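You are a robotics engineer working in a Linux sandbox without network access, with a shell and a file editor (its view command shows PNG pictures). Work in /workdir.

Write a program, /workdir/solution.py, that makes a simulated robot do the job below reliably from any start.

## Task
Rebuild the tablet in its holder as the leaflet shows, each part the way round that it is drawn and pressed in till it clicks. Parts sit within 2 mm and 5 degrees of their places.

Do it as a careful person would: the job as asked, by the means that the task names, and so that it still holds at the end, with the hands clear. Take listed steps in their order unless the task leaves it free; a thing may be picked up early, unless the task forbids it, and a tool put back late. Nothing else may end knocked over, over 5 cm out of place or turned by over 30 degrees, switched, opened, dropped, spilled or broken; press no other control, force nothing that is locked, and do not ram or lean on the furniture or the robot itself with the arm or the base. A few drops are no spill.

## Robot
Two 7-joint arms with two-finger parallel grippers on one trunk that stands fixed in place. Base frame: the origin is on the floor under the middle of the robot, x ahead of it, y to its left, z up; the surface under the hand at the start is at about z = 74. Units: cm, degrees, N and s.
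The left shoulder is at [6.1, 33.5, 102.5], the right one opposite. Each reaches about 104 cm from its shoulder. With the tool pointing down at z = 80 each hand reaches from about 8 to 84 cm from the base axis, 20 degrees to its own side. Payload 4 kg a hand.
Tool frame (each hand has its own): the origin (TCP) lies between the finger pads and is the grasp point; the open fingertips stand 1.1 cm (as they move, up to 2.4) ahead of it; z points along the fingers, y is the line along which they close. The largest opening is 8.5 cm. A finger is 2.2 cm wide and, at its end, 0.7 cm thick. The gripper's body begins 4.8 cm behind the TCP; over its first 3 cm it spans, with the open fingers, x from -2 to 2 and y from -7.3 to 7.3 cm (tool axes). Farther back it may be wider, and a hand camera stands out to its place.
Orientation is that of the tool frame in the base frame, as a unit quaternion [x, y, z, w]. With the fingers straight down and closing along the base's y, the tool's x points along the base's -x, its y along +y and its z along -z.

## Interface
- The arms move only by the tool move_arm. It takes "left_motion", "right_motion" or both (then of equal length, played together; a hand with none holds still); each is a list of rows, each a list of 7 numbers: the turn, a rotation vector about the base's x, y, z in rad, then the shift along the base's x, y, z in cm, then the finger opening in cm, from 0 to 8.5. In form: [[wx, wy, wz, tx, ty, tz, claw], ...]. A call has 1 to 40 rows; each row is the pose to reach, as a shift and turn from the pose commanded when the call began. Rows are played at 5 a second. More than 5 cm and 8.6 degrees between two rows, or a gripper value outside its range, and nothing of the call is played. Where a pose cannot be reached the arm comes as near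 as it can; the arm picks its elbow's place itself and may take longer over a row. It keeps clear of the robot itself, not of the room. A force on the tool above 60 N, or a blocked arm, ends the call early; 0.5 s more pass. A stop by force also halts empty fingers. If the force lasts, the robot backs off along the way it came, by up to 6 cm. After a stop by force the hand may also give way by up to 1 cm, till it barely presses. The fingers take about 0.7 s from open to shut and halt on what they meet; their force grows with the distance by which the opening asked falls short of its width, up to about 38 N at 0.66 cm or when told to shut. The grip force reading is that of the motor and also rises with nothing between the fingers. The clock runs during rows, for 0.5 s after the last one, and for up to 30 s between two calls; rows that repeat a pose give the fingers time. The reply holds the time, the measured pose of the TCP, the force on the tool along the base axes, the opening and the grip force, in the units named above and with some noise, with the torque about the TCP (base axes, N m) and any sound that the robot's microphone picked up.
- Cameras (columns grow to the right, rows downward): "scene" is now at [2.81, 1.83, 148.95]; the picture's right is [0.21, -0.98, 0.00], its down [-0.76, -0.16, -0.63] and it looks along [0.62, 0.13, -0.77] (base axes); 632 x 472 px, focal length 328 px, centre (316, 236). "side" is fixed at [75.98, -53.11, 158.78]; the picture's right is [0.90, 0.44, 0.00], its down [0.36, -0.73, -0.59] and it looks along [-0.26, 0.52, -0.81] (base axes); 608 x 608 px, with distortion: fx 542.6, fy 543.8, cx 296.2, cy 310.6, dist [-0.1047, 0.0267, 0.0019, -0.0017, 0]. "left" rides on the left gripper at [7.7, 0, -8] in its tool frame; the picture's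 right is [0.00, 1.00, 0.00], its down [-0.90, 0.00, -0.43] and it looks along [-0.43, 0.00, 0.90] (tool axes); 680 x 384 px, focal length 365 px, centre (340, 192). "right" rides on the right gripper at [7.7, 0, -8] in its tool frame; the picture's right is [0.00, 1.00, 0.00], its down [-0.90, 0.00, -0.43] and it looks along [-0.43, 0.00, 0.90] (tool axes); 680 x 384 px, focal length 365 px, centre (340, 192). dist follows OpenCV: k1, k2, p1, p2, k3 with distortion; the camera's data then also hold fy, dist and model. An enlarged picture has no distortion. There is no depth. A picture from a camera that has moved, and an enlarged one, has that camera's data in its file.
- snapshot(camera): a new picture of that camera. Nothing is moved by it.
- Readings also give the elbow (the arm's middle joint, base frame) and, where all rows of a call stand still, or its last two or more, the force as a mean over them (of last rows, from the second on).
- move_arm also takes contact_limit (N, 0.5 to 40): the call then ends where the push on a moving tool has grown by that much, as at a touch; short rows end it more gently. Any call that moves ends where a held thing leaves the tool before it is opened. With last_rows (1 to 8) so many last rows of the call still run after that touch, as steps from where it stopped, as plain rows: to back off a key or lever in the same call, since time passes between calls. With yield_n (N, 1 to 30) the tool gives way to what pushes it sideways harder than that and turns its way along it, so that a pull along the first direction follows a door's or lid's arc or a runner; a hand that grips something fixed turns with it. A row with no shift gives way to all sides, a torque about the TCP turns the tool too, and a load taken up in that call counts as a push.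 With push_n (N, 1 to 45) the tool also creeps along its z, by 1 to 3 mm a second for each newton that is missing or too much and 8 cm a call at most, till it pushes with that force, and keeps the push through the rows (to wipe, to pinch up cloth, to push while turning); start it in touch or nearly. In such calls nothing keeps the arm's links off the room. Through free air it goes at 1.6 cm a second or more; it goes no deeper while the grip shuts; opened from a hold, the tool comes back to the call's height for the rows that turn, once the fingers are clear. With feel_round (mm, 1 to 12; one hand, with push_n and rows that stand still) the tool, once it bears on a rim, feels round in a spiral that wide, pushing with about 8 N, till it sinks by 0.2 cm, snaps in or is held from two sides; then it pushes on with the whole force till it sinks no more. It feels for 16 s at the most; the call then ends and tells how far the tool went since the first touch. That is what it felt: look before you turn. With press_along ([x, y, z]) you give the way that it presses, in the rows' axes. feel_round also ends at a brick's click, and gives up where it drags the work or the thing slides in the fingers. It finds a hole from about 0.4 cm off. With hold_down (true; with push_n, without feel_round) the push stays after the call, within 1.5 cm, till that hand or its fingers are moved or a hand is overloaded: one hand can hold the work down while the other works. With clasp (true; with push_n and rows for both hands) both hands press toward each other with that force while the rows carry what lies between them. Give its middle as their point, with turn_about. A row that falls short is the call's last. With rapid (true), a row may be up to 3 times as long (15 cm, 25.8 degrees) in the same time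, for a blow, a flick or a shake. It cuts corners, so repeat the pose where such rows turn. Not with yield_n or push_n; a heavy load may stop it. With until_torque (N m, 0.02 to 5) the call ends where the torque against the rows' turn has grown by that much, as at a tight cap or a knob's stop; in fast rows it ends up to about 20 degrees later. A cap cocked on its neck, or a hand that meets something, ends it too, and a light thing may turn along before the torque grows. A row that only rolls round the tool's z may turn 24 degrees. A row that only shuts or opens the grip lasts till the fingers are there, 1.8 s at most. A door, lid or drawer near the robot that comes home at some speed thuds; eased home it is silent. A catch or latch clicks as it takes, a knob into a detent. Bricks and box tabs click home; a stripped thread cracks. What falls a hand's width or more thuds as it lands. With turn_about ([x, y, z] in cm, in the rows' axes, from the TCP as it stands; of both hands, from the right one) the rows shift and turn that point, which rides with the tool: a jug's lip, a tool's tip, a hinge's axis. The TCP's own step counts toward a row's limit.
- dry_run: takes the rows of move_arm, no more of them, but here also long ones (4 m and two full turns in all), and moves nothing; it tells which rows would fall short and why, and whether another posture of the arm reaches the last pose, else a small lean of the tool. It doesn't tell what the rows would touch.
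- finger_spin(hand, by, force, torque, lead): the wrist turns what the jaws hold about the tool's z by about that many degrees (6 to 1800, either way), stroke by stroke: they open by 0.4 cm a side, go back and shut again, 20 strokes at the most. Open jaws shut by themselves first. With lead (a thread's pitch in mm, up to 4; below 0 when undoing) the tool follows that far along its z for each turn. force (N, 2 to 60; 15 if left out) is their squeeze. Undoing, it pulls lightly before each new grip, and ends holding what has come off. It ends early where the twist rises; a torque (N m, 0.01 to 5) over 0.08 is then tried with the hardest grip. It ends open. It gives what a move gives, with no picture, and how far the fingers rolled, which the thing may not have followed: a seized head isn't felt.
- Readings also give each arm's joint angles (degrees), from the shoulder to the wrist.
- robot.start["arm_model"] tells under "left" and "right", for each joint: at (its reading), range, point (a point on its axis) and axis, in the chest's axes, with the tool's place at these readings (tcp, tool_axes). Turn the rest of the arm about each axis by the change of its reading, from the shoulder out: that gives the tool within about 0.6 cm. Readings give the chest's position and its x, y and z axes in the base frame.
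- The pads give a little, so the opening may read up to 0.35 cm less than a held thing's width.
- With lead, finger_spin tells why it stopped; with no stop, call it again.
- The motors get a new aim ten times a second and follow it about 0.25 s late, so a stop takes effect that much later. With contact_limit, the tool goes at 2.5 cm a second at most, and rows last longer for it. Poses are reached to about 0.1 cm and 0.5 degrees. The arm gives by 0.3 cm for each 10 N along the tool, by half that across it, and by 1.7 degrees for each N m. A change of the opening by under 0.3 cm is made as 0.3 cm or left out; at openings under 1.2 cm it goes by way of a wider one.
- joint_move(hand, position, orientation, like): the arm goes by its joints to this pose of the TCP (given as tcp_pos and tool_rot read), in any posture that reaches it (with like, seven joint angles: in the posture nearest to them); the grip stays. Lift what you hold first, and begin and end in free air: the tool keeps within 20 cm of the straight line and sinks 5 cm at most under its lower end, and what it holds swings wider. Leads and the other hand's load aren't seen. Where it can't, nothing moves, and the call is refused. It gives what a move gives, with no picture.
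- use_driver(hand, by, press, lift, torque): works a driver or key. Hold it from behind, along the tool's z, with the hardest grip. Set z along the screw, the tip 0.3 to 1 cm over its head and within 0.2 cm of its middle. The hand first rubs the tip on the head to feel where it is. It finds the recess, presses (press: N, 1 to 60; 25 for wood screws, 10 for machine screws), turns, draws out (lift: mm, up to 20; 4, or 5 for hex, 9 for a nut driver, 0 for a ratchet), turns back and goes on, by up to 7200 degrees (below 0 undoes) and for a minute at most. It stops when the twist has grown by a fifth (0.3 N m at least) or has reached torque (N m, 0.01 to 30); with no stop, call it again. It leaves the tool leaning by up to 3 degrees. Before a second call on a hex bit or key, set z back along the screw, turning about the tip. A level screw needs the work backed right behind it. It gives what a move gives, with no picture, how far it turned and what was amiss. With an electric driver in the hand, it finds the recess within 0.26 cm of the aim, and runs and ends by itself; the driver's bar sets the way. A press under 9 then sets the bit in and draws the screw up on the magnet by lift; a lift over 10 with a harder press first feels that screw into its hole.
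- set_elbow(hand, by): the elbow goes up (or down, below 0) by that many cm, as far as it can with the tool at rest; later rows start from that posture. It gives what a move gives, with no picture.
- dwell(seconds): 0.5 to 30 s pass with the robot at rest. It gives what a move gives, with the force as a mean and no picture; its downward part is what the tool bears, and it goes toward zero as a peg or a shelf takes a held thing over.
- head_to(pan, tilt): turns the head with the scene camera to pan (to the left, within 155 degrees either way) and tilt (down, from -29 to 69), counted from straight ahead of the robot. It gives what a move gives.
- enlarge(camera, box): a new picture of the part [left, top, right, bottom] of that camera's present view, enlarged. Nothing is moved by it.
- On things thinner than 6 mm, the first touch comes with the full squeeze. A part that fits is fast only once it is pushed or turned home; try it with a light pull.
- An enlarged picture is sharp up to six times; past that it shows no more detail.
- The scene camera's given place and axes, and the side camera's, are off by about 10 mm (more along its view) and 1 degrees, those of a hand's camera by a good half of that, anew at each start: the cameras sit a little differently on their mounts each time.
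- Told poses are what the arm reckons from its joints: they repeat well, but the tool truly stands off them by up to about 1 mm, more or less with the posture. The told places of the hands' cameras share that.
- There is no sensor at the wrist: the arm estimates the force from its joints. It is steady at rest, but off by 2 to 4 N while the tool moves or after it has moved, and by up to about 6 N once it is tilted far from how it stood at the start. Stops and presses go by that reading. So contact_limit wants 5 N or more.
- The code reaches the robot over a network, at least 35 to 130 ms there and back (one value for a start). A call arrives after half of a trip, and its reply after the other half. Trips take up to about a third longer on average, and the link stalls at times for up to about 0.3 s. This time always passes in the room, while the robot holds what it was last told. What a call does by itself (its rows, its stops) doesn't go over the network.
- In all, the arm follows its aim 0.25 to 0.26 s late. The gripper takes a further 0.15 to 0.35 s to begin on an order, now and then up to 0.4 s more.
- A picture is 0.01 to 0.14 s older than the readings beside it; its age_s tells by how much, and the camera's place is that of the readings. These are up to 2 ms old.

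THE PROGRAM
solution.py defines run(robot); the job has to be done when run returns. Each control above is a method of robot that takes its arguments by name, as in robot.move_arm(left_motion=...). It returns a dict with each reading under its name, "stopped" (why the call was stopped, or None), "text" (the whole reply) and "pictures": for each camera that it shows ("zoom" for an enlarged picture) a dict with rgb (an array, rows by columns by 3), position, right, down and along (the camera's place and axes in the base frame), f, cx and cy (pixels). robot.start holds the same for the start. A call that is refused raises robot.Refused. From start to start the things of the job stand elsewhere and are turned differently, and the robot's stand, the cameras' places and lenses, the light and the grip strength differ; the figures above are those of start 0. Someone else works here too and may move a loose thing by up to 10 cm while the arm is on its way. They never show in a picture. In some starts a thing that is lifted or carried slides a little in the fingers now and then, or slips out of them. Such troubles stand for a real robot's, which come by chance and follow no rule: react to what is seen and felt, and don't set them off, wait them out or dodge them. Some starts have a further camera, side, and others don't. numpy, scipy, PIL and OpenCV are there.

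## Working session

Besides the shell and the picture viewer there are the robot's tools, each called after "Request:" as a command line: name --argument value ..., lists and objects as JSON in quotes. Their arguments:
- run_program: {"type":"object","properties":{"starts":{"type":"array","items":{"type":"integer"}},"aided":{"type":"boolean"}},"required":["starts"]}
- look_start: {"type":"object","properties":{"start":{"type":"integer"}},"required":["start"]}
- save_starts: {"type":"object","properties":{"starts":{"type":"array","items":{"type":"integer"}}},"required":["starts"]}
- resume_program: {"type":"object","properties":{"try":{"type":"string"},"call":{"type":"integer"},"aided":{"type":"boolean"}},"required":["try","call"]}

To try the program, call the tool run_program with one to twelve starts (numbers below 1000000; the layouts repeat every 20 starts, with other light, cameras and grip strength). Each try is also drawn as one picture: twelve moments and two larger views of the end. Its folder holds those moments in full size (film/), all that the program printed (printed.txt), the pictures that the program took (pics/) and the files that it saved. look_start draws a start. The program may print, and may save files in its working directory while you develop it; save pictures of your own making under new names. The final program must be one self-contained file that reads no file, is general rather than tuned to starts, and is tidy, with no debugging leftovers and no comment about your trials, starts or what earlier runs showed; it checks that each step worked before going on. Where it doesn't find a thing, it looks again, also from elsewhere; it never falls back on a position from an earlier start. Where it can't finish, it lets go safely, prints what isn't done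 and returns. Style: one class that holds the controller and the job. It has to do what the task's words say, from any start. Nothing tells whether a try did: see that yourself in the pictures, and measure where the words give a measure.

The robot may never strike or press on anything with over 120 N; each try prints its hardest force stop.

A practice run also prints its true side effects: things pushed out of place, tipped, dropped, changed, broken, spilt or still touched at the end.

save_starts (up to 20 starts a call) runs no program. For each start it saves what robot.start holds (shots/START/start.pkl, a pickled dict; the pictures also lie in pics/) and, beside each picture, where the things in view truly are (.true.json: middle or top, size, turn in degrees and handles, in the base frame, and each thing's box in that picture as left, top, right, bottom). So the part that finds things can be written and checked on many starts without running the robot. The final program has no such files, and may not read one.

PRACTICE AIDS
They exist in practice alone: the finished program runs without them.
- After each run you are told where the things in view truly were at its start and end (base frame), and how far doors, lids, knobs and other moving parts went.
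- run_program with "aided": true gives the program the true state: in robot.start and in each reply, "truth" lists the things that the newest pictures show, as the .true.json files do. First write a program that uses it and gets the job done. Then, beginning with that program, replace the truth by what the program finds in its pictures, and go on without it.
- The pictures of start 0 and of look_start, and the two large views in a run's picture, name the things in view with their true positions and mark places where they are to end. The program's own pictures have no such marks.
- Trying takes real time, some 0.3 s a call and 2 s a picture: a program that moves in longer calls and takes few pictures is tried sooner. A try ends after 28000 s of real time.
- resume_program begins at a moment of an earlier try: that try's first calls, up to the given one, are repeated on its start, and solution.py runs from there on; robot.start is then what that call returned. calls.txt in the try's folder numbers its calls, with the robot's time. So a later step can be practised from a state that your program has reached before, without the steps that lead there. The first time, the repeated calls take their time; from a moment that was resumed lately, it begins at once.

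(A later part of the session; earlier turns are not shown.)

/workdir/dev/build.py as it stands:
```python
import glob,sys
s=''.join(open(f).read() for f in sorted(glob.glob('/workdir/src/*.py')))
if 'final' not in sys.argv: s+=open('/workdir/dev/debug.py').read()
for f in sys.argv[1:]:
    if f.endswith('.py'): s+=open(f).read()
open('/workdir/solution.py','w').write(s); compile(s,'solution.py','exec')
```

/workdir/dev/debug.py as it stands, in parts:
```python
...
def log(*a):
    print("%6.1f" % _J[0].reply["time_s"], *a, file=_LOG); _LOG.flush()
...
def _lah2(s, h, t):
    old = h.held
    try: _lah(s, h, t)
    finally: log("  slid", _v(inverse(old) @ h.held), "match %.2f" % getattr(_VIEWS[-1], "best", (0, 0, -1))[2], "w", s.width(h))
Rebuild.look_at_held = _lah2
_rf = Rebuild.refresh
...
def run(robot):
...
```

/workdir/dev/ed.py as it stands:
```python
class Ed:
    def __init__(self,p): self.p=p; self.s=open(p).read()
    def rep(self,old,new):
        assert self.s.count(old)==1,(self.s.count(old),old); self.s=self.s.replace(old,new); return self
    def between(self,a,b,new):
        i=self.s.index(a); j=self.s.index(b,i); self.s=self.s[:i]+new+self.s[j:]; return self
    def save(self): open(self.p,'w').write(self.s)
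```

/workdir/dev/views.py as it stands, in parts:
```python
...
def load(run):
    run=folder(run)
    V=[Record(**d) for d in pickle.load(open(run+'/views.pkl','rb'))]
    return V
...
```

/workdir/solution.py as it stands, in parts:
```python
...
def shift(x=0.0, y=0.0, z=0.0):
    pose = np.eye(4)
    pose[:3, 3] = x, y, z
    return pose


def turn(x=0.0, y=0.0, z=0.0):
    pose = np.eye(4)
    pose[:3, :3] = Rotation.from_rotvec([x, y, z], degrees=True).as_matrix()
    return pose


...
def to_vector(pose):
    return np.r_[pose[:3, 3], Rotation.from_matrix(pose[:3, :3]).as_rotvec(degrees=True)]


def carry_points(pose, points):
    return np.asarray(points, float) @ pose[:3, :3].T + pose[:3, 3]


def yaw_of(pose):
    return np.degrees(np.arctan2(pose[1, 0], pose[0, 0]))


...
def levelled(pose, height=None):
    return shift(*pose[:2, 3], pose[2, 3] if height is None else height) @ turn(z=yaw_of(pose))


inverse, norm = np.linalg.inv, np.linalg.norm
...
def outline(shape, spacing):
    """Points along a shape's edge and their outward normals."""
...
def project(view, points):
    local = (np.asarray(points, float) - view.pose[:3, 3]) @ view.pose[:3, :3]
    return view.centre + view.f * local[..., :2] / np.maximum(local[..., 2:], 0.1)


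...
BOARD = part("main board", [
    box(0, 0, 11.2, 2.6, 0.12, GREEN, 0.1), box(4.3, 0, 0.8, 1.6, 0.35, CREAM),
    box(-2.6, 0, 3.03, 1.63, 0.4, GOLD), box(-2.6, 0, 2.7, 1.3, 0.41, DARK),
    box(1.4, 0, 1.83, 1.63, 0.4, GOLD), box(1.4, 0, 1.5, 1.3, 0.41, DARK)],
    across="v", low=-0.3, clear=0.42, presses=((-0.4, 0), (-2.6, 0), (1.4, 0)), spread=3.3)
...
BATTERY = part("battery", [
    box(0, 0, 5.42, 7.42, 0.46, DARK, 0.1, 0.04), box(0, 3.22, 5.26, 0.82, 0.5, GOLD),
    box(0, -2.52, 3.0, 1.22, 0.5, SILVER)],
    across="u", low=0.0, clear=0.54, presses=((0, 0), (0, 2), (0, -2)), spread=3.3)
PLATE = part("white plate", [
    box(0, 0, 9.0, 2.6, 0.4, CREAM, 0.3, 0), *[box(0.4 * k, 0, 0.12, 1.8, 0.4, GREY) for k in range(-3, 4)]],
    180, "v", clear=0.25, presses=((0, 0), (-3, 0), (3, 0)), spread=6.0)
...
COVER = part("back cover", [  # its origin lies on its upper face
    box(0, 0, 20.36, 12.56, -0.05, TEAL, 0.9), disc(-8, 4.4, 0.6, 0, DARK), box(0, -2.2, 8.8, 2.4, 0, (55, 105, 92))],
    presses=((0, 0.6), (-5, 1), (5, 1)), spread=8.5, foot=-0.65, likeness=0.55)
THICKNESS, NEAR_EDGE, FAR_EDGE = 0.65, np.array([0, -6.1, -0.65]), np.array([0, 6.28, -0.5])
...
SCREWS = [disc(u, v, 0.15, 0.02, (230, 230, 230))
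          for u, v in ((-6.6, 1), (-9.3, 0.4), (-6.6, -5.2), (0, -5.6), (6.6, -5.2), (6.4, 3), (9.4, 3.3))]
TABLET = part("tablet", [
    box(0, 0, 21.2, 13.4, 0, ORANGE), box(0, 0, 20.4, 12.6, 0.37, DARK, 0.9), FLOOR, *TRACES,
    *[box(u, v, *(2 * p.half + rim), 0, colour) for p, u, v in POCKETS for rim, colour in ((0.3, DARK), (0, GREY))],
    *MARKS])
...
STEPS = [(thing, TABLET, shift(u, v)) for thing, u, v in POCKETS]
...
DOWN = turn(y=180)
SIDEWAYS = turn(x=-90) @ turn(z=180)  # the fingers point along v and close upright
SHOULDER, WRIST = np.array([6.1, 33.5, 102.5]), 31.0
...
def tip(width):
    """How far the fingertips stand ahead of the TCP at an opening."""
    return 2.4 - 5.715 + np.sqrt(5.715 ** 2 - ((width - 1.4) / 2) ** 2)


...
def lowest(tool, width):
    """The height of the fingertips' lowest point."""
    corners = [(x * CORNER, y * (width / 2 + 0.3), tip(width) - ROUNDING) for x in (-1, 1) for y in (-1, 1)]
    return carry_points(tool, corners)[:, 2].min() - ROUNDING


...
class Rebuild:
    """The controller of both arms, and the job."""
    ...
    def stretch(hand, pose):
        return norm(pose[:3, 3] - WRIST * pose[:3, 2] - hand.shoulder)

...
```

Request:
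run_program --starts '[0,9,13,15]' --aided true

```text
start 0: the program crashed; ended at 129 s after 61 calls; force stops 0; side effects: none; picture: runs/023_start0/film.png
truly, at the start (base frame, cm): main board middle [59.0, 38.5, 75.7], turned -80.0 degrees; large camera middle [65.0, -5.4, 75.8], turned -91.0 degrees; small camera middle [59.6, -16.7, 75.8], turned -92.0 degrees; card reader middle [65.4, -22.2, 75.7], turned 5.0 degrees; vibration motor middle [53.9, -11.3, 75.7], turned -87.0 degrees; headphone socket middle [59.4, -5.5, 75.8], turned -86.0 degrees; charging board middle [54.0, -16.9, 75.7], turned -87.0 degrees; antenna module middle [65.1, -11.0, 75.7], turned 1.0 degrees; loudspeaker middle [53.8, -5.7, 75.8], turned -88.0 degrees; loudspeaker middle [54.2, -22.5, 75.8], turned -85.0 degrees; tablet battery middle [49.7, 41.8, 75.7], turned -79.0 degrees; tablet battery middle [51.3, 32.3, 75.7], turned -79.0 degrees; wide shield middle [65.2, -16.6, 75.7], turned 2.0 degrees; small shield middle [59.8, -22.3, 75.7], turned -92.0 degrees; back cover middle [82.5, -14.1, 77.0], turned -96.0 degrees; camera window middle [59.5, -11.1, 75.7], turned -91.0 degrees
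truly, at the end (base frame, cm): main board middle [59.0, 38.5, 75.7], turned -80.0 degrees; large camera middle [65.0, -5.4, 75.8], turned -91.0 degrees; small camera middle [59.6, -16.7, 75.8], turned -92.0 degrees; card reader middle [65.4, -22.2, 75.7], turned 5.0 degrees; vibration motor middle [53.9, -11.3, 75.7], turned -87.0 degrees; headphone socket middle [59.4, -5.5, 75.8], turned -86.0 degrees; charging board middle [54.0, -16.9, 75.7], turned -87.0 degrees; antenna module middle [65.1, -11.0, 75.7], turned 1.0 degrees; loudspeaker middle [53.8, -5.7, 75.8], turned -88.0 degrees; loudspeaker middle [54.2, -22.5, 75.8], turned -85.0 degrees; tablet battery middle [49.7, 41.8, 75.7], turned -79.0 degrees; tablet battery middle [51.3, 32.3, 75.7], turned -79.0 degrees; wide shield middle [65.2, -16.6, 75.7], turned 2.0 degrees; small shield middle [59.8, -22.3, 75.7], turned -92.0 degrees; back cover middle [82.5, -14.1, 77.0], turned -96.0 degrees; camera window middle [59.5, -11.1, 75.7], turned -91.0 degrees
Traceback (most recent call last):
  File "solution.py", line 1166, in run
    try: main(_Counted(robot))
         ~~~~^^^^^^^^^^^^^^^^^
  File "solution.py", line 1163, in main
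    def main(robot): Rebuild(robot).run()
                     ~~~~~~~~~~~~~~~~~~^^
  File "solution.py", line 1050, in run
    if not self.do_step(step):
           ~~~~~~~~~~~~^^^^^^
  File "solution.py", line 1144, in _ds2
    if not _ds(s, step): log("GAVE UP", step[0].name); print("GAVE UP", step[0].name); s.clicks = len(s.done) + 1; s.poses[step[0].name] = s.poses[step[1].name] @ step[2]
           ~~~^^^^^^^^^
  File "solution.py", line 1045, in do_step
    return self.persist(step[0].name, self.fit_part, *step)
           ~~~~~~~~~~~~^^^^^^^^^^^^^^^^^^^^^^^^^^^^^^^^^^^^
  File "solution.py", line 1037, in persist
    task(*arguments)
    ~~~~^^^^^^^^^^^^
  File "solution.py", line 1074, in f
    try: r = orig(self, *a, **k)
             ~~~~^^^^^^^^^^^^^^^
  File "solution.py", line 1003, in fit_part
    hand = self.bring_cover(pose, place) if thing is COVER else self.bring(thing, pose, base, seat)
                                                                ~~~~~~~~~~^^^^^^^^^^^^^^^^^^^^^^^^^
  File "solution.py", line 836, in bring
    self.pick(thing, pose, plan)
    ~~~~~~~~~^^^^^^^^^^^^^^^^^^^
  File "solution.py", line 1074, in f
    try: r = orig(self, *a, **k)
             ~~~~^^^^^^^^^^^^^^^
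  File "solution.py", line 776, in pick
    pose = self.measure(hand, thing, pose, over)
  File "solution.py", line 1079, in f
    after(self, r, *a, **k); return r
    ~~~~~^^^^^^^^^^^^^^^^^^
  File "solution.py", line 1120, in <lambda>
    _wrap("measure", lambda s, r, h, t, p, o: log("  measured", _v(r), "z-floor %.2f" % (r[2, 3] - s.floor), "match %.2f" % _VIEWS[-1].best[2]))
                                                                                                   ^^^^^^^
AttributeError: 'Rebuild' object has no attribute 'floor'. Did you mean: 'look'?

start 9: the program crashed; ended at 124 s after 61 calls; force stops 0; side effects: none; picture: runs/023_start9/film.png
truly, at the start (base frame, cm): main board middle [72.7, 40.2, 75.7], turned -94.0 degrees; large camera middle [76.3, -7.1, 75.8], turned -96.0 degrees; small camera middle [70.0, -18.0, 75.8], turned -96.0 degrees; card reader middle [75.3, -23.9, 75.7], turned 0.0 degrees; vibration motor middle [64.8, -12.1, 75.7], turned -92.0 degrees; headphone socket middle [70.7, -6.8, 75.8], turned -91.0 degrees; charging board middle [64.4, -17.7, 75.7], turned -92.0 degrees; antenna module middle [76.0, -12.7, 75.7], turned -4.0 degrees; loudspeaker middle [65.1, -6.5, 75.8], turned -92.0 degrees; loudspeaker middle [64.1, -23.2, 75.8], turned -90.0 degrees; tablet battery middle [64.5, 45.6, 75.7], turned -93.0 degrees; tablet battery middle [63.8, 36.0, 75.7], turned -93.0 degrees; wide shield middle [75.6, -18.3, 75.7], turned -3.0 degrees; small shield middle [69.7, -23.6, 75.7], turned -96.0 degrees; back cover middle [95.9, -10.2, 77.0], turned -79.0 degrees; camera window middle [70.4, -12.4, 75.7], turned -96.0 degrees
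truly, at the end (base frame, cm): main board middle [72.7, 40.2, 75.7], turned -94.0 degrees; large camera middle [76.3, -7.1, 75.8], turned -96.0 degrees; small camera middle [70.0, -18.0, 75.8], turned -96.0 degrees; card reader middle [75.3, -23.9, 75.7], turned 0.0 degrees; vibration motor middle [64.8, -12.1, 75.7], turned -92.0 degrees; headphone socket middle [70.7, -6.8, 75.8], turned -91.0 degrees; charging board middle [64.4, -17.7, 75.7], turned -92.0 degrees; antenna module middle [76.0, -12.7, 75.7], turned -4.0 degrees; loudspeaker middle [65.1, -6.5, 75.8], turned -92.0 degrees; loudspeaker middle [64.1, -23.2, 75.8], turned -90.0 degrees; tablet battery middle [64.5, 45.6, 75.7], turned -93.0 degrees; tablet battery middle [63.8, 36.0, 75.7], turned -93.0 degrees; wide shield middle [75.6, -18.3, 75.7], turned -3.0 degrees; small shield middle [69.7, -23.6, 75.7], turned -96.0 degrees; back cover middle [95.9, -10.2, 77.0], turned -79.0 degrees; camera window middle [70.4, -12.4, 75.7], turned -96.0 degrees
Traceback (most recent call last):
  File "solution.py", line 1166, in run
    try: main(_Counted(robot))
         ~~~~^^^^^^^^^^^^^^^^^
  File "solution.py", line 1163, in main
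    def main(robot): Rebuild(robot).run()
                     ~~~~~~~~~~~~~~~~~~^^
  File "solution.py", line 1050, in run
    if not self.do_step(step):
           ~~~~~~~~~~~~^^^^^^
  File "solution.py", line 1144, in _ds2
    if not _ds(s, step): log("GAVE UP", step[0].name); print("GAVE UP", step[0].name); s.clicks = len(s.done) + 1; s.poses[step[0].name] = s.poses[step[1].name] @ step[2]
           ~~~^^^^^^^^^
  File "solution.py", line 1045, in do_step
    return self.persist(step[0].name, self.fit_part, *step)
           ~~~~~~~~~~~~^^^^^^^^^^^^^^^^^^^^^^^^^^^^^^^^^^^^
  File "solution.py", line 1037, in persist
    task(*arguments)
    ~~~~^^^^^^^^^^^^
  File "solution.py", line 1074, in f
    try: r = orig(self, *a, **k)
             ~~~~^^^^^^^^^^^^^^^
  File "solution.py", line 1003, in fit_part
    hand = self.bring_cover(pose, place) if thing is COVER else self.bring(thing, pose, base, seat)
                                                                ~~~~~~~~~~^^^^^^^^^^^^^^^^^^^^^^^^^
  File "solution.py", line 836, in bring
    self.pick(thing, pose, plan)
    ~~~~~~~~~^^^^^^^^^^^^^^^^^^^
  File "solution.py", line 1074, in f
    try: r = orig(self, *a, **k)
             ~~~~^^^^^^^^^^^^^^^
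  File "solution.py", line 776, in pick
    pose = self.measure(hand, thing, pose, over)
  File "solution.py", line 1079, in f
    after(self, r, *a, **k); return r
    ~~~~~^^^^^^^^^^^^^^^^^^
  File "solution.py", line 1120, in <lambda>
    _wrap("measure", lambda s, r, h, t, p, o: log("  measured", _v(r), "z-floor %.2f" % (r[2, 3] - s.floor), "match %.2f" % _VIEWS[-1].best[2]))
                                                                                                   ^^^^^^^
AttributeError: 'Rebuild' object has no attribute 'floor'. Did you mean: 'look'?

start 13: the program crashed; ended at 122 s after 61 calls; force stops 0; side effects: none; picture: runs/023_start13/film.png
truly, at the start (base frame, cm): main board middle [78.6, 41.5, 75.7], turned -62.0 degrees; large camera middle [71.8, -17.2, 75.8], turned -114.0 degrees; small camera middle [62.6, -25.7, 75.8], turned -114.0 degrees; card reader middle [65.8, -32.9, 75.7], turned -18.0 degrees; vibration motor middle [59.4, -18.5, 75.7], turned -109.0 degrees; headphone socket middle [66.6, -15.2, 75.8], turned -108.0 degrees; charging board middle [57.4, -23.7, 75.7], turned -109.0 degrees; antenna module middle [69.8, -22.5, 75.7], turned -21.0 degrees; loudspeaker middle [61.4, -13.2, 75.8], turned -110.0 degrees; loudspeaker middle [55.4, -28.9, 75.8], turned -108.0 degrees; tablet battery middle [68.7, 41.8, 75.7], turned -61.0 degrees; tablet battery middle [73.2, 33.3, 75.7], turned -61.0 degrees; wide shield middle [67.8, -27.7, 75.7], turned -20.0 degrees; small shield middle [60.6, -30.9, 75.7], turned -114.0 degrees; back cover middle [91.7, -22.3, 77.0], turned -75.0 degrees; camera window middle [64.6, -20.5, 75.7], turned -113.0 degrees
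truly, at the end (base frame, cm): main board middle [78.6, 41.5, 75.7], turned -62.0 degrees; large camera middle [71.8, -17.2, 75.8], turned -114.0 degrees; small camera middle [62.6, -25.7, 75.8], turned -114.0 degrees; card reader middle [65.8, -32.9, 75.7], turned -18.0 degrees; vibration motor middle [59.4, -18.5, 75.7], turned -109.0 degrees; headphone socket middle [66.6, -15.2, 75.8], turned -108.0 degrees; charging board middle [57.4, -23.7, 75.7], turned -109.0 degrees; antenna module middle [69.8, -22.5, 75.7], turned -21.0 degrees; loudspeaker middle [61.4, -13.2, 75.8], turned -110.0 degrees; loudspeaker middle [55.4, -28.9, 75.8], turned -108.0 degrees; tablet battery middle [68.7, 41.8, 75.7], turned -61.0 degrees; tablet battery middle [73.2, 33.3, 75.7], turned -61.0 degrees; wide shield middle [67.8, -27.7, 75.7], turned -20.0 degrees; small shield middle [60.6, -30.9, 75.7], turned -114.0 degrees; back cover middle [91.7, -22.3, 77.0], turned -75.0 degrees; camera window middle [64.6, -20.5, 75.7], turned -113.0 degrees
Traceback (most recent call last):
  File "solution.py", line 1166, in run
    try: main(_Counted(robot))
         ~~~~^^^^^^^^^^^^^^^^^
  File "solution.py", line 1163, in main
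    def main(robot): Rebuild(robot).run()
                     ~~~~~~~~~~~~~~~~~~^^
  File "solution.py", line 1050, in run
    if not self.do_step(step):
           ~~~~~~~~~~~~^^^^^^
  File "solution.py", line 1144, in _ds2
    if not _ds(s, step): log("GAVE UP", step[0].name); print("GAVE UP", step[0].name); s.clicks = len(s.done) + 1; s.poses[step[0].name] = s.poses[step[1].name] @ step[2]
           ~~~^^^^^^^^^
  File "solution.py", line 1045, in do_step
    return self.persist(step[0].name, self.fit_part, *step)
           ~~~~~~~~~~~~^^^^^^^^^^^^^^^^^^^^^^^^^^^^^^^^^^^^
  File "solution.py", line 1037, in persist
    task(*arguments)
    ~~~~^^^^^^^^^^^^
  File "solution.py", line 1074, in f
    try: r = orig(self, *a, **k)
             ~~~~^^^^^^^^^^^^^^^
  File "solution.py", line 1003, in fit_part
    hand = self.bring_cover(pose, place) if thing is COVER else self.bring(thing, pose, base, seat)
                                                                ~~~~~~~~~~^^^^^^^^^^^^^^^^^^^^^^^^^
  File "solution.py", line 836, in bring
    self.pick(thing, pose, plan)
    ~~~~~~~~~^^^^^^^^^^^^^^^^^^^
  File "solution.py", line 1074, in f
    try: r = orig(self, *a, **k)
             ~~~~^^^^^^^^^^^^^^^
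  File "solution.py", line 776, in pick
    pose = self.measure(hand, thing, pose, over)
  File "solution.py", line 1079, in f
    after(self, r, *a, **k); return r
    ~~~~~^^^^^^^^^^^^^^^^^^
  File "solution.py", line 1120, in <lambda>
    _wrap("measure", lambda s, r, h, t, p, o: log("  measured", _v(r), "z-floor %.2f" % (r[2, 3] - s.floor), "match %.2f" % _VIEWS[-1].best[2]))
                                                                                                   ^^^^^^^
AttributeError: 'Rebuild' object has no attribute 'floor'. Did you mean: 'look'?

start 15: the program crashed; ended at 144 s after 72 calls; force stops 0; side effects: none; picture: runs/023_start15/film.png
truly, at the start (base frame, cm): main board middle [78.3, 28.2, 75.7], turned -93.0 degrees; large camera middle [59.5, -22.3, 75.8], turned -92.0 degrees; small camera middle [54.1, -33.6, 75.8], turned -92.0 degrees; card reader middle [59.8, -39.1, 75.7], turned 4.0 degrees; vibration motor middle [48.4, -28.1, 75.7], turned -87.0 degrees; headphone socket middle [53.9, -22.4, 75.8], turned -86.0 degrees; charging board middle [48.5, -33.7, 75.7], turned -87.0 degrees; antenna module middle [59.6, -27.9, 75.7], turned 1.0 degrees; loudspeaker middle [48.3, -22.5, 75.8], turned -88.0 degrees; loudspeaker middle [48.6, -39.3, 75.8], turned -86.0 degrees; tablet battery middle [70.0, 33.6, 75.7], turned -92.0 degrees; tablet battery middle [69.4, 24.0, 75.7], turned -92.0 degrees; wide shield middle [59.7, -33.5, 75.7], turned 2.0 degrees; small shield middle [54.2, -39.2, 75.7], turned -92.0 degrees; back cover middle [83.5, -34.7, 77.0], turned -63.0 degrees; camera window middle [54.0, -28.0, 75.7], turned -91.0 degrees
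truly, at the end (base frame, cm): main board middle [78.3, 28.2, 75.7], turned -93.0 degrees; large camera middle [59.5, -22.3, 75.8], turned -92.0 degrees; small camera middle [54.1, -33.6, 75.8], turned -92.0 degrees; card reader middle [59.8, -39.1, 75.7], turned 4.0 degrees; vibration motor middle [48.4, -28.1, 75.7], turned -87.0 degrees; headphone socket middle [53.9, -22.4, 75.8], turned -86.0 degrees; charging board middle [48.5, -33.7, 75.7], turned -87.0 degrees; antenna module middle [59.6, -27.9, 75.7], turned 1.0 degrees; loudspeaker middle [48.3, -22.5, 75.8], turned -88.0 degrees; loudspeaker middle [48.6, -39.3, 75.8], turned -86.0 degrees; tablet battery middle [70.0, 33.6, 75.7], turned -92.0 degrees; tablet battery middle [69.4, 24.0, 75.7], turned -92.0 degrees; wide shield middle [59.7, -33.5, 75.7], turned 2.0 degrees; small shield middle [54.2, -39.2, 75.7], turned -92.0 degrees; back cover middle [83.5, -34.7, 77.0], turned -63.0 degrees; camera window middle [54.0, -28.0, 75.7], turned -91.0 degrees
Traceback (most recent call last):
  File "solution.py", line 1166, in run
    try: main(_Counted(robot))
         ~~~~^^^^^^^^^^^^^^^^^
  File "solution.py", line 1163, in main
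    def main(robot): Rebuild(robot).run()
                     ~~~~~~~~~~~~~~~~~~^^
  File "solution.py", line 1050, in run
    if not self.do_step(step):
           ~~~~~~~~~~~~^^^^^^
  File "solution.py", line 1144, in _ds2
    if not _ds(s, step): log("GAVE UP", step[0].name); print("GAVE UP", step[0].name); s.clicks = len(s.done) + 1; s.poses[step[0].name] = s.poses[step[1].name] @ step[2]
           ~~~^^^^^^^^^
  File "solution.py", line 1045, in do_step
    return self.persist(step[0].name, self.fit_part, *step)
           ~~~~~~~~~~~~^^^^^^^^^^^^^^^^^^^^^^^^^^^^^^^^^^^^
  File "solution.py", line 1037, in persist
    task(*arguments)
    ~~~~^^^^^^^^^^^^
  File "solution.py", line 1074, in f
    try: r = orig(self, *a, **k)
             ~~~~^^^^^^^^^^^^^^^
  File "solution.py", line 1003, in fit_part
    hand = self.bring_cover(pose, place) if thing is COVER else self.bring(thing, pose, base, seat)
                                                                ~~~~~~~~~~^^^^^^^^^^^^^^^^^^^^^^^^^
  File "solution.py", line 836, in bring
    self.pick(thing, pose, plan)
    ~~~~~~~~~^^^^^^^^^^^^^^^^^^^
  File "solution.py", line 1074, in f
    try: r = orig(self, *a, **k)
             ~~~~^^^^^^^^^^^^^^^
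  File "solution.py", line 776, in pick
    pose = self.measure(hand, thing, pose, over)
  File "solution.py", line 1079, in f
    after(self, r, *a, **k); return r
    ~~~~~^^^^^^^^^^^^^^^^^^
  File "solution.py", line 1120, in <lambda>
    _wrap("measure", lambda s, r, h, t, p, o: log("  measured", _v(r), "z-floor %.2f" % (r[2, 3] - s.floor), "match %.2f" % _VIEWS[-1].best[2]))
                                                                                                   ^^^^^^^
AttributeError: 'Rebuild' object has no attribute 'floor'. Did you mean: 'look'?
```

```bash
cd /workdir && python3 - <<'EOF'
exec(open('/workdir/dev/ed.py').read())
e=Ed('/workdir/dev/debug.py')
e.rep("r[2, 3] - s.floor","r[2, 3] - h.floor")
e.rep("        after(self, r, *a, **k); return r\n","        try: after(self, r, *a, **k)\n        except Exception as e: log('  hook', name, repr(e))\n        return r\n")
e.rep("    finally:\n        log(\"real\"","    except Exception as e:\n        import traceback; log('!! CRASH', traceback.format_exc()); print('CRASH', repr(e))\n    finally:\n        log(\"real\"")
e.save()
EOF
cat > dev/mock.py <<'EOF'
# kinematic mock for smoke tests. usage: mock.py START [fault words: slip=N move=N off=N]
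import sys,os,json,glob,time
os.makedirs('/tmp/mock%s'%sys.argv[1],exist_ok=True); os.chdir('/tmp/mock%s'%sys.argv[1])
exec(compile(open('/workdir/solution.py').read(),'solution.py','exec'))
F=dict(a.split('=') for a in sys.argv[2:])
NAMES={'antenna module':'antenna','tablet battery':'battery'}
KINDS={s[0].name:s[0] for s in STEPS}
TAB={0:(60,12),9:(70,12),13:(70,7),15:(65,-3)}
class Mock:
    class Refused(Exception): pass
    def __init__(s,n):
        seen={}
        for f in glob.glob('/workdir/shots/%d/pics/*.true.json'%n):
            d=json.load(open(f)); d=d['things'] if isinstance(d,dict) else d
            for t in d: seen[(t['name'],tuple(t['centre']))]=t
        s.parts=[]
        for t in seen.values():
            k=KINDS[NAMES.get(t['name'],t['name'])]
            s.parts.append(Record(kind=k,pose=shift(*t['centre'][:2],77.25 if k is COVER else 75.51)@turn(z=t['yaw']),seated=False))
        bats=[p for p in s.parts if p.kind is BATTERY]
        s.parts.append(Record(kind=PLATE,pose=shift(*(bats[0].pose[:3,3]+bats[1].pose[:3,3])/2)@turn(z=yaw_of(bats[0].pose))@shift(0,-8.3),seated=False))
        s.tab=shift(*TAB[n],75.96)@turn(z=-90)
        s.h={n:Record(aim=shift(45,12*k,105)@DOWN,pose=shift(45,12*k,105)@DOWN,w=8.5,held=None,F=0,g=0) for n,k in(('left',1),('right',-1))}
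        s.t=0; s.start=s.read(); s.picks=0
    def read(s,text=''):
        r=dict(time_s=s.t,stopped=None,text=text,pictures={})
        for n,h in s.h.items():
            r.update({n+'_tcp_pos':h.pose[:3,3].tolist(),n+'_tool_rot':Rotation.from_matrix(h.pose[:3,:3]).as_quat().tolist(),n+'_force':[0,0,h.F],n+'_grip_width':h.w,n+'_grip_force':h.g,n+'_joint angles':[0]*7})
        return r
    def dwell(s,seconds): return s.read()
    def joint_move(s,hand,position,orientation,like):
        p=shift(*position); p[:3,:3]=Rotation.from_quat(orientation).as_matrix(); s.h[hand].aim=s.h[hand].pose=p; return s.read()
    def seat(s,p):
        c=[(s.tab@(STEPS[0][2] if b is BOARD else STEPS[-3][2] if b is COVER else np.eye(4))@q) for k,b,q in STEPS if k is p.kind]
        return min(c,key=lambda q:norm(q[:3,3]-p.pose[:3,3]))
    def drop(s,p):
        q=s.seat(p); d=norm(q[:2,3]-p.pose[:2,3])
        p.pose=levelled(p.pose,q[2,3]+0.1 if d<3 else 74.01-p.kind.foot)
        if p.kind is COVER and d<4: p.pose=q@shift(0.2,-0.3,0.1)
    def move_arm(s,left_motion=None,right_motion=None,**o):
        text=''
        for n,m in(('left',left_motion),('right',right_motion)):
            if not m: continue
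            h=s.h[n]; base=h.aim; assert len(m)<=40
            for r in m:
                s.t+=.2; p=base.copy(); p[:3,:3]=Rotation.from_rotvec(r[:3]).as_matrix()@base[:3,:3]; p[:3,3]+=r[3:6]
                d=to_vector(inverse(h.aim)@p); assert norm(d[:3])<=5 and norm(d[3:])<=8.6 and 0<=r[6]<=8.5,(d,r)
                st=Rebuild.stretch(Record(shoulder=SHOULDER*[1,1 if n=='left' else -1,1]),p)
                if st>73.6: text='short'; print('SHORT',n,st)
                old=h.pose; h.aim=p; ground,on=74.0,None; pt=carry_points(p,(0,0,2.3))
                if abs(carry_points(inverse(s.tab),pt)[:2]/[10.2,6.3]).max()<1: ground=75.96
                for q in s.parts:
                    if h.held is None and (h.w<0.6 or h.w<2*q.kind.half[0]-1.5 and abs(p[:3,1]@q.pose[:3,0])>.9 and q.kind.spread) and p[2,2]<-.75 and abs(carry_points(inverse(q.pose),pt)[:2]/(q.kind.half+.3)).max()<1 and q.pose[2,3]+q.kind.height>ground: ground,on=q.pose[2,3]+q.kind.height,q
                pen=max(0,ground-lowest(p,h.w)); h.pose=shift(z=pen)@p; was=h.F; h.F=pen*11
                if on and not on.seated and 0<h.F<8 and was>2: on.pose=levelled(levelled(h.pose@DOWN)@inverse(levelled(old@DOWN))@on.pose,on.pose[2,3])
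                if on and not on.seated and h.F>15 and norm(s.seat(on)[:2,3]-on.pose[:2,3])<.3: on.seated=True; on.pose=s.seat(on); text+='heard: snap\n'
                if h.held is None:
                    for q in s.parts:
                        l=carry_points(inverse(q.pose),pt)
                        if q.kind is COVER: w=.65; near=r[6]==0 and norm(l-[0,-4.3,-.3])<1.5 and p[2,2]>-.9
                        else: w=2*abs((inverse(q.pose)@p)[:2,1])@q.kind.half; near=norm(l[:2])<1.2 and abs(l[2])<.6
                        if near and r[6]<w<h.w and not q.seated:
                            h.held=q; h.w=w; h.g=18; s.picks+=1; h.rel=inverse(h.pose)@q.pose; h.rows=0
                            if q.kind is COVER: h.rel=inverse(shift(*NEAR_EDGE)@SIDEWAYS@shift(0,THICKNESS/2,1.9-tip(THICKNESS)))
                if h.held is None: h.w=r[6]
                else:
                    h.held.pose=h.pose@h.rel; h.rows+=1
                    if F.get('off')==str(s.picks) and r[6]>h.w: h.held.pose=h.held.pose@shift(.5,.3)@turn(z=8)
                    if r[6]>h.w or F.get('slip')==str(s.picks) and h.rows==14: s.drop(h.held); h.held=None; h.w=r[6]; h.g=0
        s.t+=.5; return s.read(text)
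    def snapshot(s,camera): return dict(text='',pictures={camera:s.render(camera,[0,0,680,384])})
    def enlarge(s,camera,box): return dict(text='',pictures={'zoom':s.render(camera,box)})
    def render(s,n,b):
        cam=np.eye(4); cam[:3,:3]=np.array([[0,1,0],[-.9023,0,-.431],[-.431,0,.9023]]).T; cam[:3,3]=7.6,0,-8; cam=s.h[n].pose@cam
        k=680/(b[2]-b[0]); v=Record(pose=cam@shift(.1,-.2,.3),f=365*k,centre=(np.array([340,192])-b[:2])*k)
        im=np.full((768,1360,3),(60,85,140),np.uint8)
        def paint(pose,shapes):
            for q in shapes:
                o=outline(q,.2)[0]; pts=np.vstack([np.c_[o,np.full(len(o),z)] for z in (q.top,q.top if q.foot is None else q.foot)])
                if q.corner==0: pts=np.array([[*(q.middle+q.half*(a,c)),q.top] for a in(-1,1) for c in(-1,1)])
                for pp,c in ((pts,.7),(pts[pts[:,2]==q.top],1)):
                    px=project(v,carry_points(pose,pp))*2-.5
                    if abs(px).max()<2e4: cv2.fillConvexPoly(im,cv2.convexHull((px*16).astype(np.int32)),[c*x for x in q.colour],cv2.LINE_8,4)
        paint(s.tab,TABLET.shapes+SCREWS)
        for p in sorted(s.parts,key=lambda p:p.pose[2,3]): paint(p.pose,p.kind.shapes)
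        im=cv2.GaussianBlur(cv2.resize(im,(680,384),interpolation=cv2.INTER_AREA),(0,0),.6)
        return dict(rgb=im,position=cam[:3,3],right=cam[:3,0],down=cam[:3,1],along=cam[:3,2],f=v.f,cx=v.centre[0],cy=v.centre[1])
m=Mock(int(sys.argv[1])); run(m); print('seated',sum(p.seated for p in m.parts),'of',len(m.parts),'t',m.t)
EOF
python3 dev/build.py; (time python3 dev/mock.py 0 2>&1 | tail -20) 2>&1 & (python3 dev/mock.py 13 off=2 slip=4 2>&1 | tail -20); wait; grep -A12 "CRASH\|hook" /tmp/mock*/log.txt | head -40
```

```text
The tablet is rebuilt.
seated 17 of 17 t 631.9000000000054

real	1m25.820s
user	1m26.757s
sys	0m1.317s
small shield: it slipped out of the fingers
vibration motor: the grip missed it
vibration motor: the grip missed it
vibration motor: the grip missed it
vibration motor: the grip missed it
vibration motor: the grip missed it
vibration motor: the grip missed it
GAVE UP vibration motor
The tablet is rebuilt.
seated 16 of 17 t 836.7000000000337
```

```bash
cd /workdir && sed -i 's/else: w=2\*abs((inverse(q.pose)@p)\[:2,1\])@q.kind.half;/else: w=1.2 if q.kind is MOTOR else 2*abs((inverse(q.pose)@p)[:2,1])@q.kind.half;/' dev/mock.py
```

```text
(no output)
```

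Request:
run_program --starts '[0,9,13,15]' --aided true

```text
start 0: the program ran to its end; ended at 1327 s after 974 calls; force stops 2, the hardest at 68 N; side effects: none; picture: runs/024_start0/film.png
truly, at the start (base frame, cm): main board middle [59.0, 38.5, 75.7], turned -80.0 degrees; large camera middle [65.0, -5.4, 75.8], turned -91.0 degrees; small camera middle [59.6, -16.7, 75.8], turned -92.0 degrees; card reader middle [65.4, -22.2, 75.7], turned 5.0 degrees; vibration motor middle [53.9, -11.3, 75.7], turned -87.0 degrees; headphone socket middle [59.4, -5.5, 75.8], turned -86.0 degrees; charging board middle [54.0, -16.9, 75.7], turned -87.0 degrees; antenna module middle [65.1, -11.0, 75.7], turned 1.0 degrees; loudspeaker middle [53.8, -5.7, 75.8], turned -88.0 degrees; loudspeaker middle [54.2, -22.5, 75.8], turned -85.0 degrees; tablet battery middle [49.7, 41.8, 75.7], turned -79.0 degrees; tablet battery middle [51.3, 32.3, 75.7], turned -79.0 degrees; wide shield middle [65.2, -16.6, 75.7], turned 2.0 degrees; small shield middle [59.8, -22.3, 75.7], turned -92.0 degrees; back cover middle [82.5, -14.1, 77.0], turned -96.0 degrees; camera window middle [59.5, -11.1, 75.7], turned -91.0 degrees
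truly, at the end (base frame, cm): main board middle [64.2, 12.8, 76.2], turned -90.0 degrees; large camera middle [64.4, 20.0, 76.3], turned -90.0 degrees; small camera middle [64.5, 6.0, 76.2], turned -1.0 degrees; card reader middle [47.4, 13.1, 74.2], turned -86.0 degrees; vibration motor middle [59.5, 20.0, 76.2], turned -84.0 degrees; headphone socket middle [64.5, 3.6, 76.2], turned -90.0 degrees; charging board middle [61.6, 3.8, 76.2], turned -91.0 degrees; antenna module middle [59.1, 4.0, 76.2], turned -90.0 degrees; loudspeaker middle [56.2, 4.1, 76.3], turned -90.0 degrees; loudspeaker middle [56.2, 20.1, 76.3], turned -91.0 degrees; tablet battery middle [58.5, 8.9, 76.2], turned -90.0 degrees; tablet battery middle [58.5, 15.1, 76.2], turned -90.0 degrees; wide shield middle [64.2, 15.4, 76.3], turned -90.0 degrees; small shield middle [64.2, 11.4, 76.3], turned -90.0 degrees; back cover middle [60.0, 12.0, 76.6], turned -90.0 degrees; camera window middle [64.4, 20.0, 77.0], turned -90.0 degrees
small camera: the right arm stopped: stopped in row 11 (right hand): the held thing left the tool; the commanded pose is now the measured one
small camera: the left arm stopped: stopped in row 2 (left hand): the force on the tool passed its limit at 60 N (the readings are from after the stop); the commanded pose is now the measured one
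card reader: the left arm stopped: stopped in row 4 (left hand): the held thing left the tool; the commanded pose is now the measured one
card reader: it does not lie flat where it was seen
card reader: the left arm stopped: stopped in row 3 (left hand): the force on the tool passed its limit at 68 N (the readings are from after the stop); the commanded pose is now the measured one
card reader: it does not lie flat where it was seen
card reader: it does not lie flat where it was seen
card reader: it does not lie flat where it was seen
GAVE UP card reader
The tablet is rebuilt.

start 9: the program ran to its end; ended at 1445 s after 985 calls; force stops 2, the hardest at 60 N; side effects: none; picture: runs/024_start9/film.png
truly, at the start (base frame, cm): main board middle [72.7, 40.2, 75.7], turned -94.0 degrees; large camera middle [76.3, -7.1, 75.8], turned -96.0 degrees; small camera middle [70.0, -18.0, 75.8], turned -96.0 degrees; card reader middle [75.3, -23.9, 75.7], turned 0.0 degrees; vibration motor middle [64.8, -12.1, 75.7], turned -92.0 degrees; headphone socket middle [70.7, -6.8, 75.8], turned -91.0 degrees; charging board middle [64.4, -17.7, 75.7], turned -92.0 degrees; antenna module middle [76.0, -12.7, 75.7], turned -4.0 degrees; loudspeaker middle [65.1, -6.5, 75.8], turned -92.0 degrees; loudspeaker middle [64.1, -23.2, 75.8], turned -90.0 degrees; tablet battery middle [64.5, 45.6, 75.7], turned -93.0 degrees; tablet battery middle [63.8, 36.0, 75.7], turned -93.0 degrees; wide shield middle [75.6, -18.3, 75.7], turned -3.0 degrees; small shield middle [69.7, -23.6, 75.7], turned -96.0 degrees; back cover middle [95.9, -10.2, 77.0], turned -79.0 degrees; camera window middle [70.4, -12.4, 75.7], turned -96.0 degrees
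truly, at the end (base frame, cm): main board middle [74.2, 12.8, 76.2], turned -90.0 degrees; large camera middle [74.4, 20.0, 76.3], turned -90.0 degrees; card reader middle [71.9, 20.0, 76.2], turned -90.0 degrees; headphone socket middle [74.5, 3.6, 76.2], turned -89.0 degrees; charging board middle [71.6, 3.8, 76.2], turned -91.0 degrees; antenna module middle [69.1, 4.0, 76.2], turned -90.0 degrees; loudspeaker middle [66.2, 20.0, 76.3], turned -89.0 degrees; tablet battery middle [66.8, 25.7, 74.5], turned -89.0 degrees; tablet battery middle [68.5, 15.1, 76.2], turned -90.0 degrees; wide shield middle [74.2, 15.4, 76.3], turned -90.0 degrees; small shield middle [61.0, -3.6, 74.2], turned -74.0 degrees; back cover middle [70.0, 12.0, 76.6], turned -90.0 degrees; camera window middle [74.4, 20.0, 77.0], turned -90.0 degrees; stand plate middle [67.8, 12.0, 77.0], turned -90.0 degrees; parts board middle [64.5, 40.8, 74.7], turned -94.0 degrees
small shield: the right arm stopped: stopped in row 11 (right hand): the held thing left the tool; the commanded pose is now the measured one
small shield: the grip missed it
small shield: the grip missed it
small shield: the grip missed it
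small shield: the grip missed it
small shield: the grip missed it
GAVE UP small shield
small camera: it does not click in
headphone socket: it does not click in
headphone socket: it does not click in
battery: the left arm stopped: stopped in row 11 (left hand): the held thing left the tool; the commanded pose is now the measured one
battery: it slipped out of the fingers
battery: it slipped out of the fingers
battery: the left arm stopped: stopped in row 1 (left hand): the force on the tool passed its limit at 60 N (the readings are from after the stop); the commanded pose is now the measured one
battery: the left arm stopped: stopped in row 4 (left hand): the force on the tool passed its limit at 60 N (the readings are from after the stop); the commanded pose is now the measured one
battery: it slipped out of the fingers
GAVE UP battery
The tablet is rebuilt.

start 13: the program ran to its end; ended at 1297 s after 969 calls; force stops 0; side effects: none; picture: runs/024_start13/film.png
truly, at the start (base frame, cm): main board middle [78.6, 41.5, 75.7], turned -62.0 degrees; large camera middle [71.8, -17.2, 75.8], turned -114.0 degrees; small camera middle [62.6, -25.7, 75.8], turned -114.0 degrees; card reader middle [65.8, -32.9, 75.7], turned -18.0 degrees; vibration motor middle [59.4, -18.5, 75.7], turned -109.0 degrees; headphone socket middle [66.6, -15.2, 75.8], turned -108.0 degrees; charging board middle [57.4, -23.7, 75.7], turned -109.0 degrees; antenna module middle [69.8, -22.5, 75.7], turned -21.0 degrees; loudspeaker middle [61.4, -13.2, 75.8], turned -110.0 degrees; loudspeaker middle [55.4, -28.9, 75.8], turned -108.0 degrees; tablet battery middle [68.7, 41.8, 75.7], turned -61.0 degrees; tablet battery middle [73.2, 33.3, 75.7],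 turned -61.0 degrees; wide shield middle [67.8, -27.7, 75.7], turned -20.0 degrees; small shield middle [60.6, -30.9, 75.7], turned -114.0 degrees; back cover middle [91.7, -22.3, 77.0], turned -75.0 degrees; camera window middle [64.6, -20.5, 75.7], turned -113.0 degrees
truly, at the end (base frame, cm): large camera middle [74.4, 15.0, 76.3], turned -91.0 degrees; small camera middle [74.5, 1.0, 76.2], turned 0.0 degrees; card reader middle [71.9, 15.0, 76.2], turned -90.0 degrees; vibration motor middle [69.5, 15.0, 76.2], turned -115.0 degrees; headphone socket middle [74.5, -1.4, 76.2], turned -90.0 degrees; charging board middle [71.6, -1.2, 76.2], turned -91.0 degrees; antenna module middle [69.1, -1.0, 76.2], turned -89.0 degrees; loudspeaker middle [66.2, -1.0, 76.3], turned -89.0 degrees; loudspeaker middle [66.2, 15.0, 76.3], turned -89.0 degrees; tablet battery middle [68.5, 3.9, 76.2], turned -90.0 degrees; wide shield middle [74.2, 10.4, 76.3], turned -90.0 degrees; small shield middle [74.2, 6.4, 76.3], turned -89.0 degrees; back cover middle [70.0, 7.0, 76.6], turned -90.0 degrees; camera window middle [74.4, 15.0, 77.0], turned -91.0 degrees; stand plate middle [67.8, 7.0, 77.0], turned -90.0 degrees; parts board middle [63.6, -23.1, 74.9], turned -111.0 degrees
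small camera: it does not go into its place
small camera: it does not click in
charging board: it does not sit right in its place
headphone socket: it does not click in
headphone socket: it does not click in
loudspeaker: it does not go into its place
The tablet is rebuilt.

start 15: the program ran to its end; ended at 822 s after 619 calls; force stops 0; side effects: none; picture: runs/024_start15/film.png
truly, at the start (base frame, cm): main board middle [78.3, 28.2, 75.7], turned -93.0 degrees; large camera middle [59.5, -22.3, 75.8], turned -92.0 degrees; small camera middle [54.1, -33.6, 75.8], turned -92.0 degrees; card reader middle [59.8, -39.1, 75.7], turned 4.0 degrees; vibration motor middle [48.4, -28.1, 75.7], turned -87.0 degrees; headphone socket middle [53.9, -22.4, 75.8], turned -86.0 degrees; charging board middle [48.5, -33.7, 75.7], turned -87.0 degrees; antenna module middle [59.6, -27.9, 75.7], turned 1.0 degrees; loudspeaker middle [48.3, -22.5, 75.8], turned -88.0 degrees; loudspeaker middle [48.6, -39.3, 75.8], turned -86.0 degrees; tablet battery middle [70.0, 33.6, 75.7], turned -92.0 degrees; tablet battery middle [69.4, 24.0, 75.7], turned -92.0 degrees; wide shield middle [59.7, -33.5, 75.7], turned 2.0 degrees; small shield middle [54.2, -39.2, 75.7], turned -92.0 degrees; back cover middle [83.5, -34.7, 77.0], turned -63.0 degrees; camera window middle [54.0, -28.0, 75.7], turned -91.0 degrees
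truly, at the end (base frame, cm): main board middle [69.2, -2.2, 76.2], turned -90.0 degrees; large camera middle [69.4, 5.0, 76.3], turned -89.0 degrees; small camera middle [69.5, -9.0, 76.2], turned -90.0 degrees; card reader middle [66.9, 5.0, 76.2], turned -89.0 degrees; vibration motor middle [64.5, 5.0, 76.2], turned -106.0 degrees; headphone socket middle [69.5, -11.4, 76.2], turned -90.0 degrees; charging board middle [66.6, -11.2, 76.2], turned -91.0 degrees; antenna module middle [64.1, -11.0, 76.2], turned -90.0 degrees; loudspeaker middle [61.2, -11.0, 76.3], turned -90.0 degrees; loudspeaker middle [61.2, 5.0, 76.3], turned -90.0 degrees; tablet battery middle [63.5, -6.1, 76.2], turned -90.0 degrees; tablet battery middle [63.5, 0.1, 76.2], turned -90.0 degrees; wide shield middle [69.2, 0.4, 76.3], turned -90.0 degrees; small shield middle [69.2, -3.6, 76.3], turned -90.0 degrees; back cover middle [65.0, -3.0, 76.6], turned -90.0 degrees; camera window middle [69.4, 5.0, 77.0], turned -90.0 degrees
The tablet is rebuilt.
```

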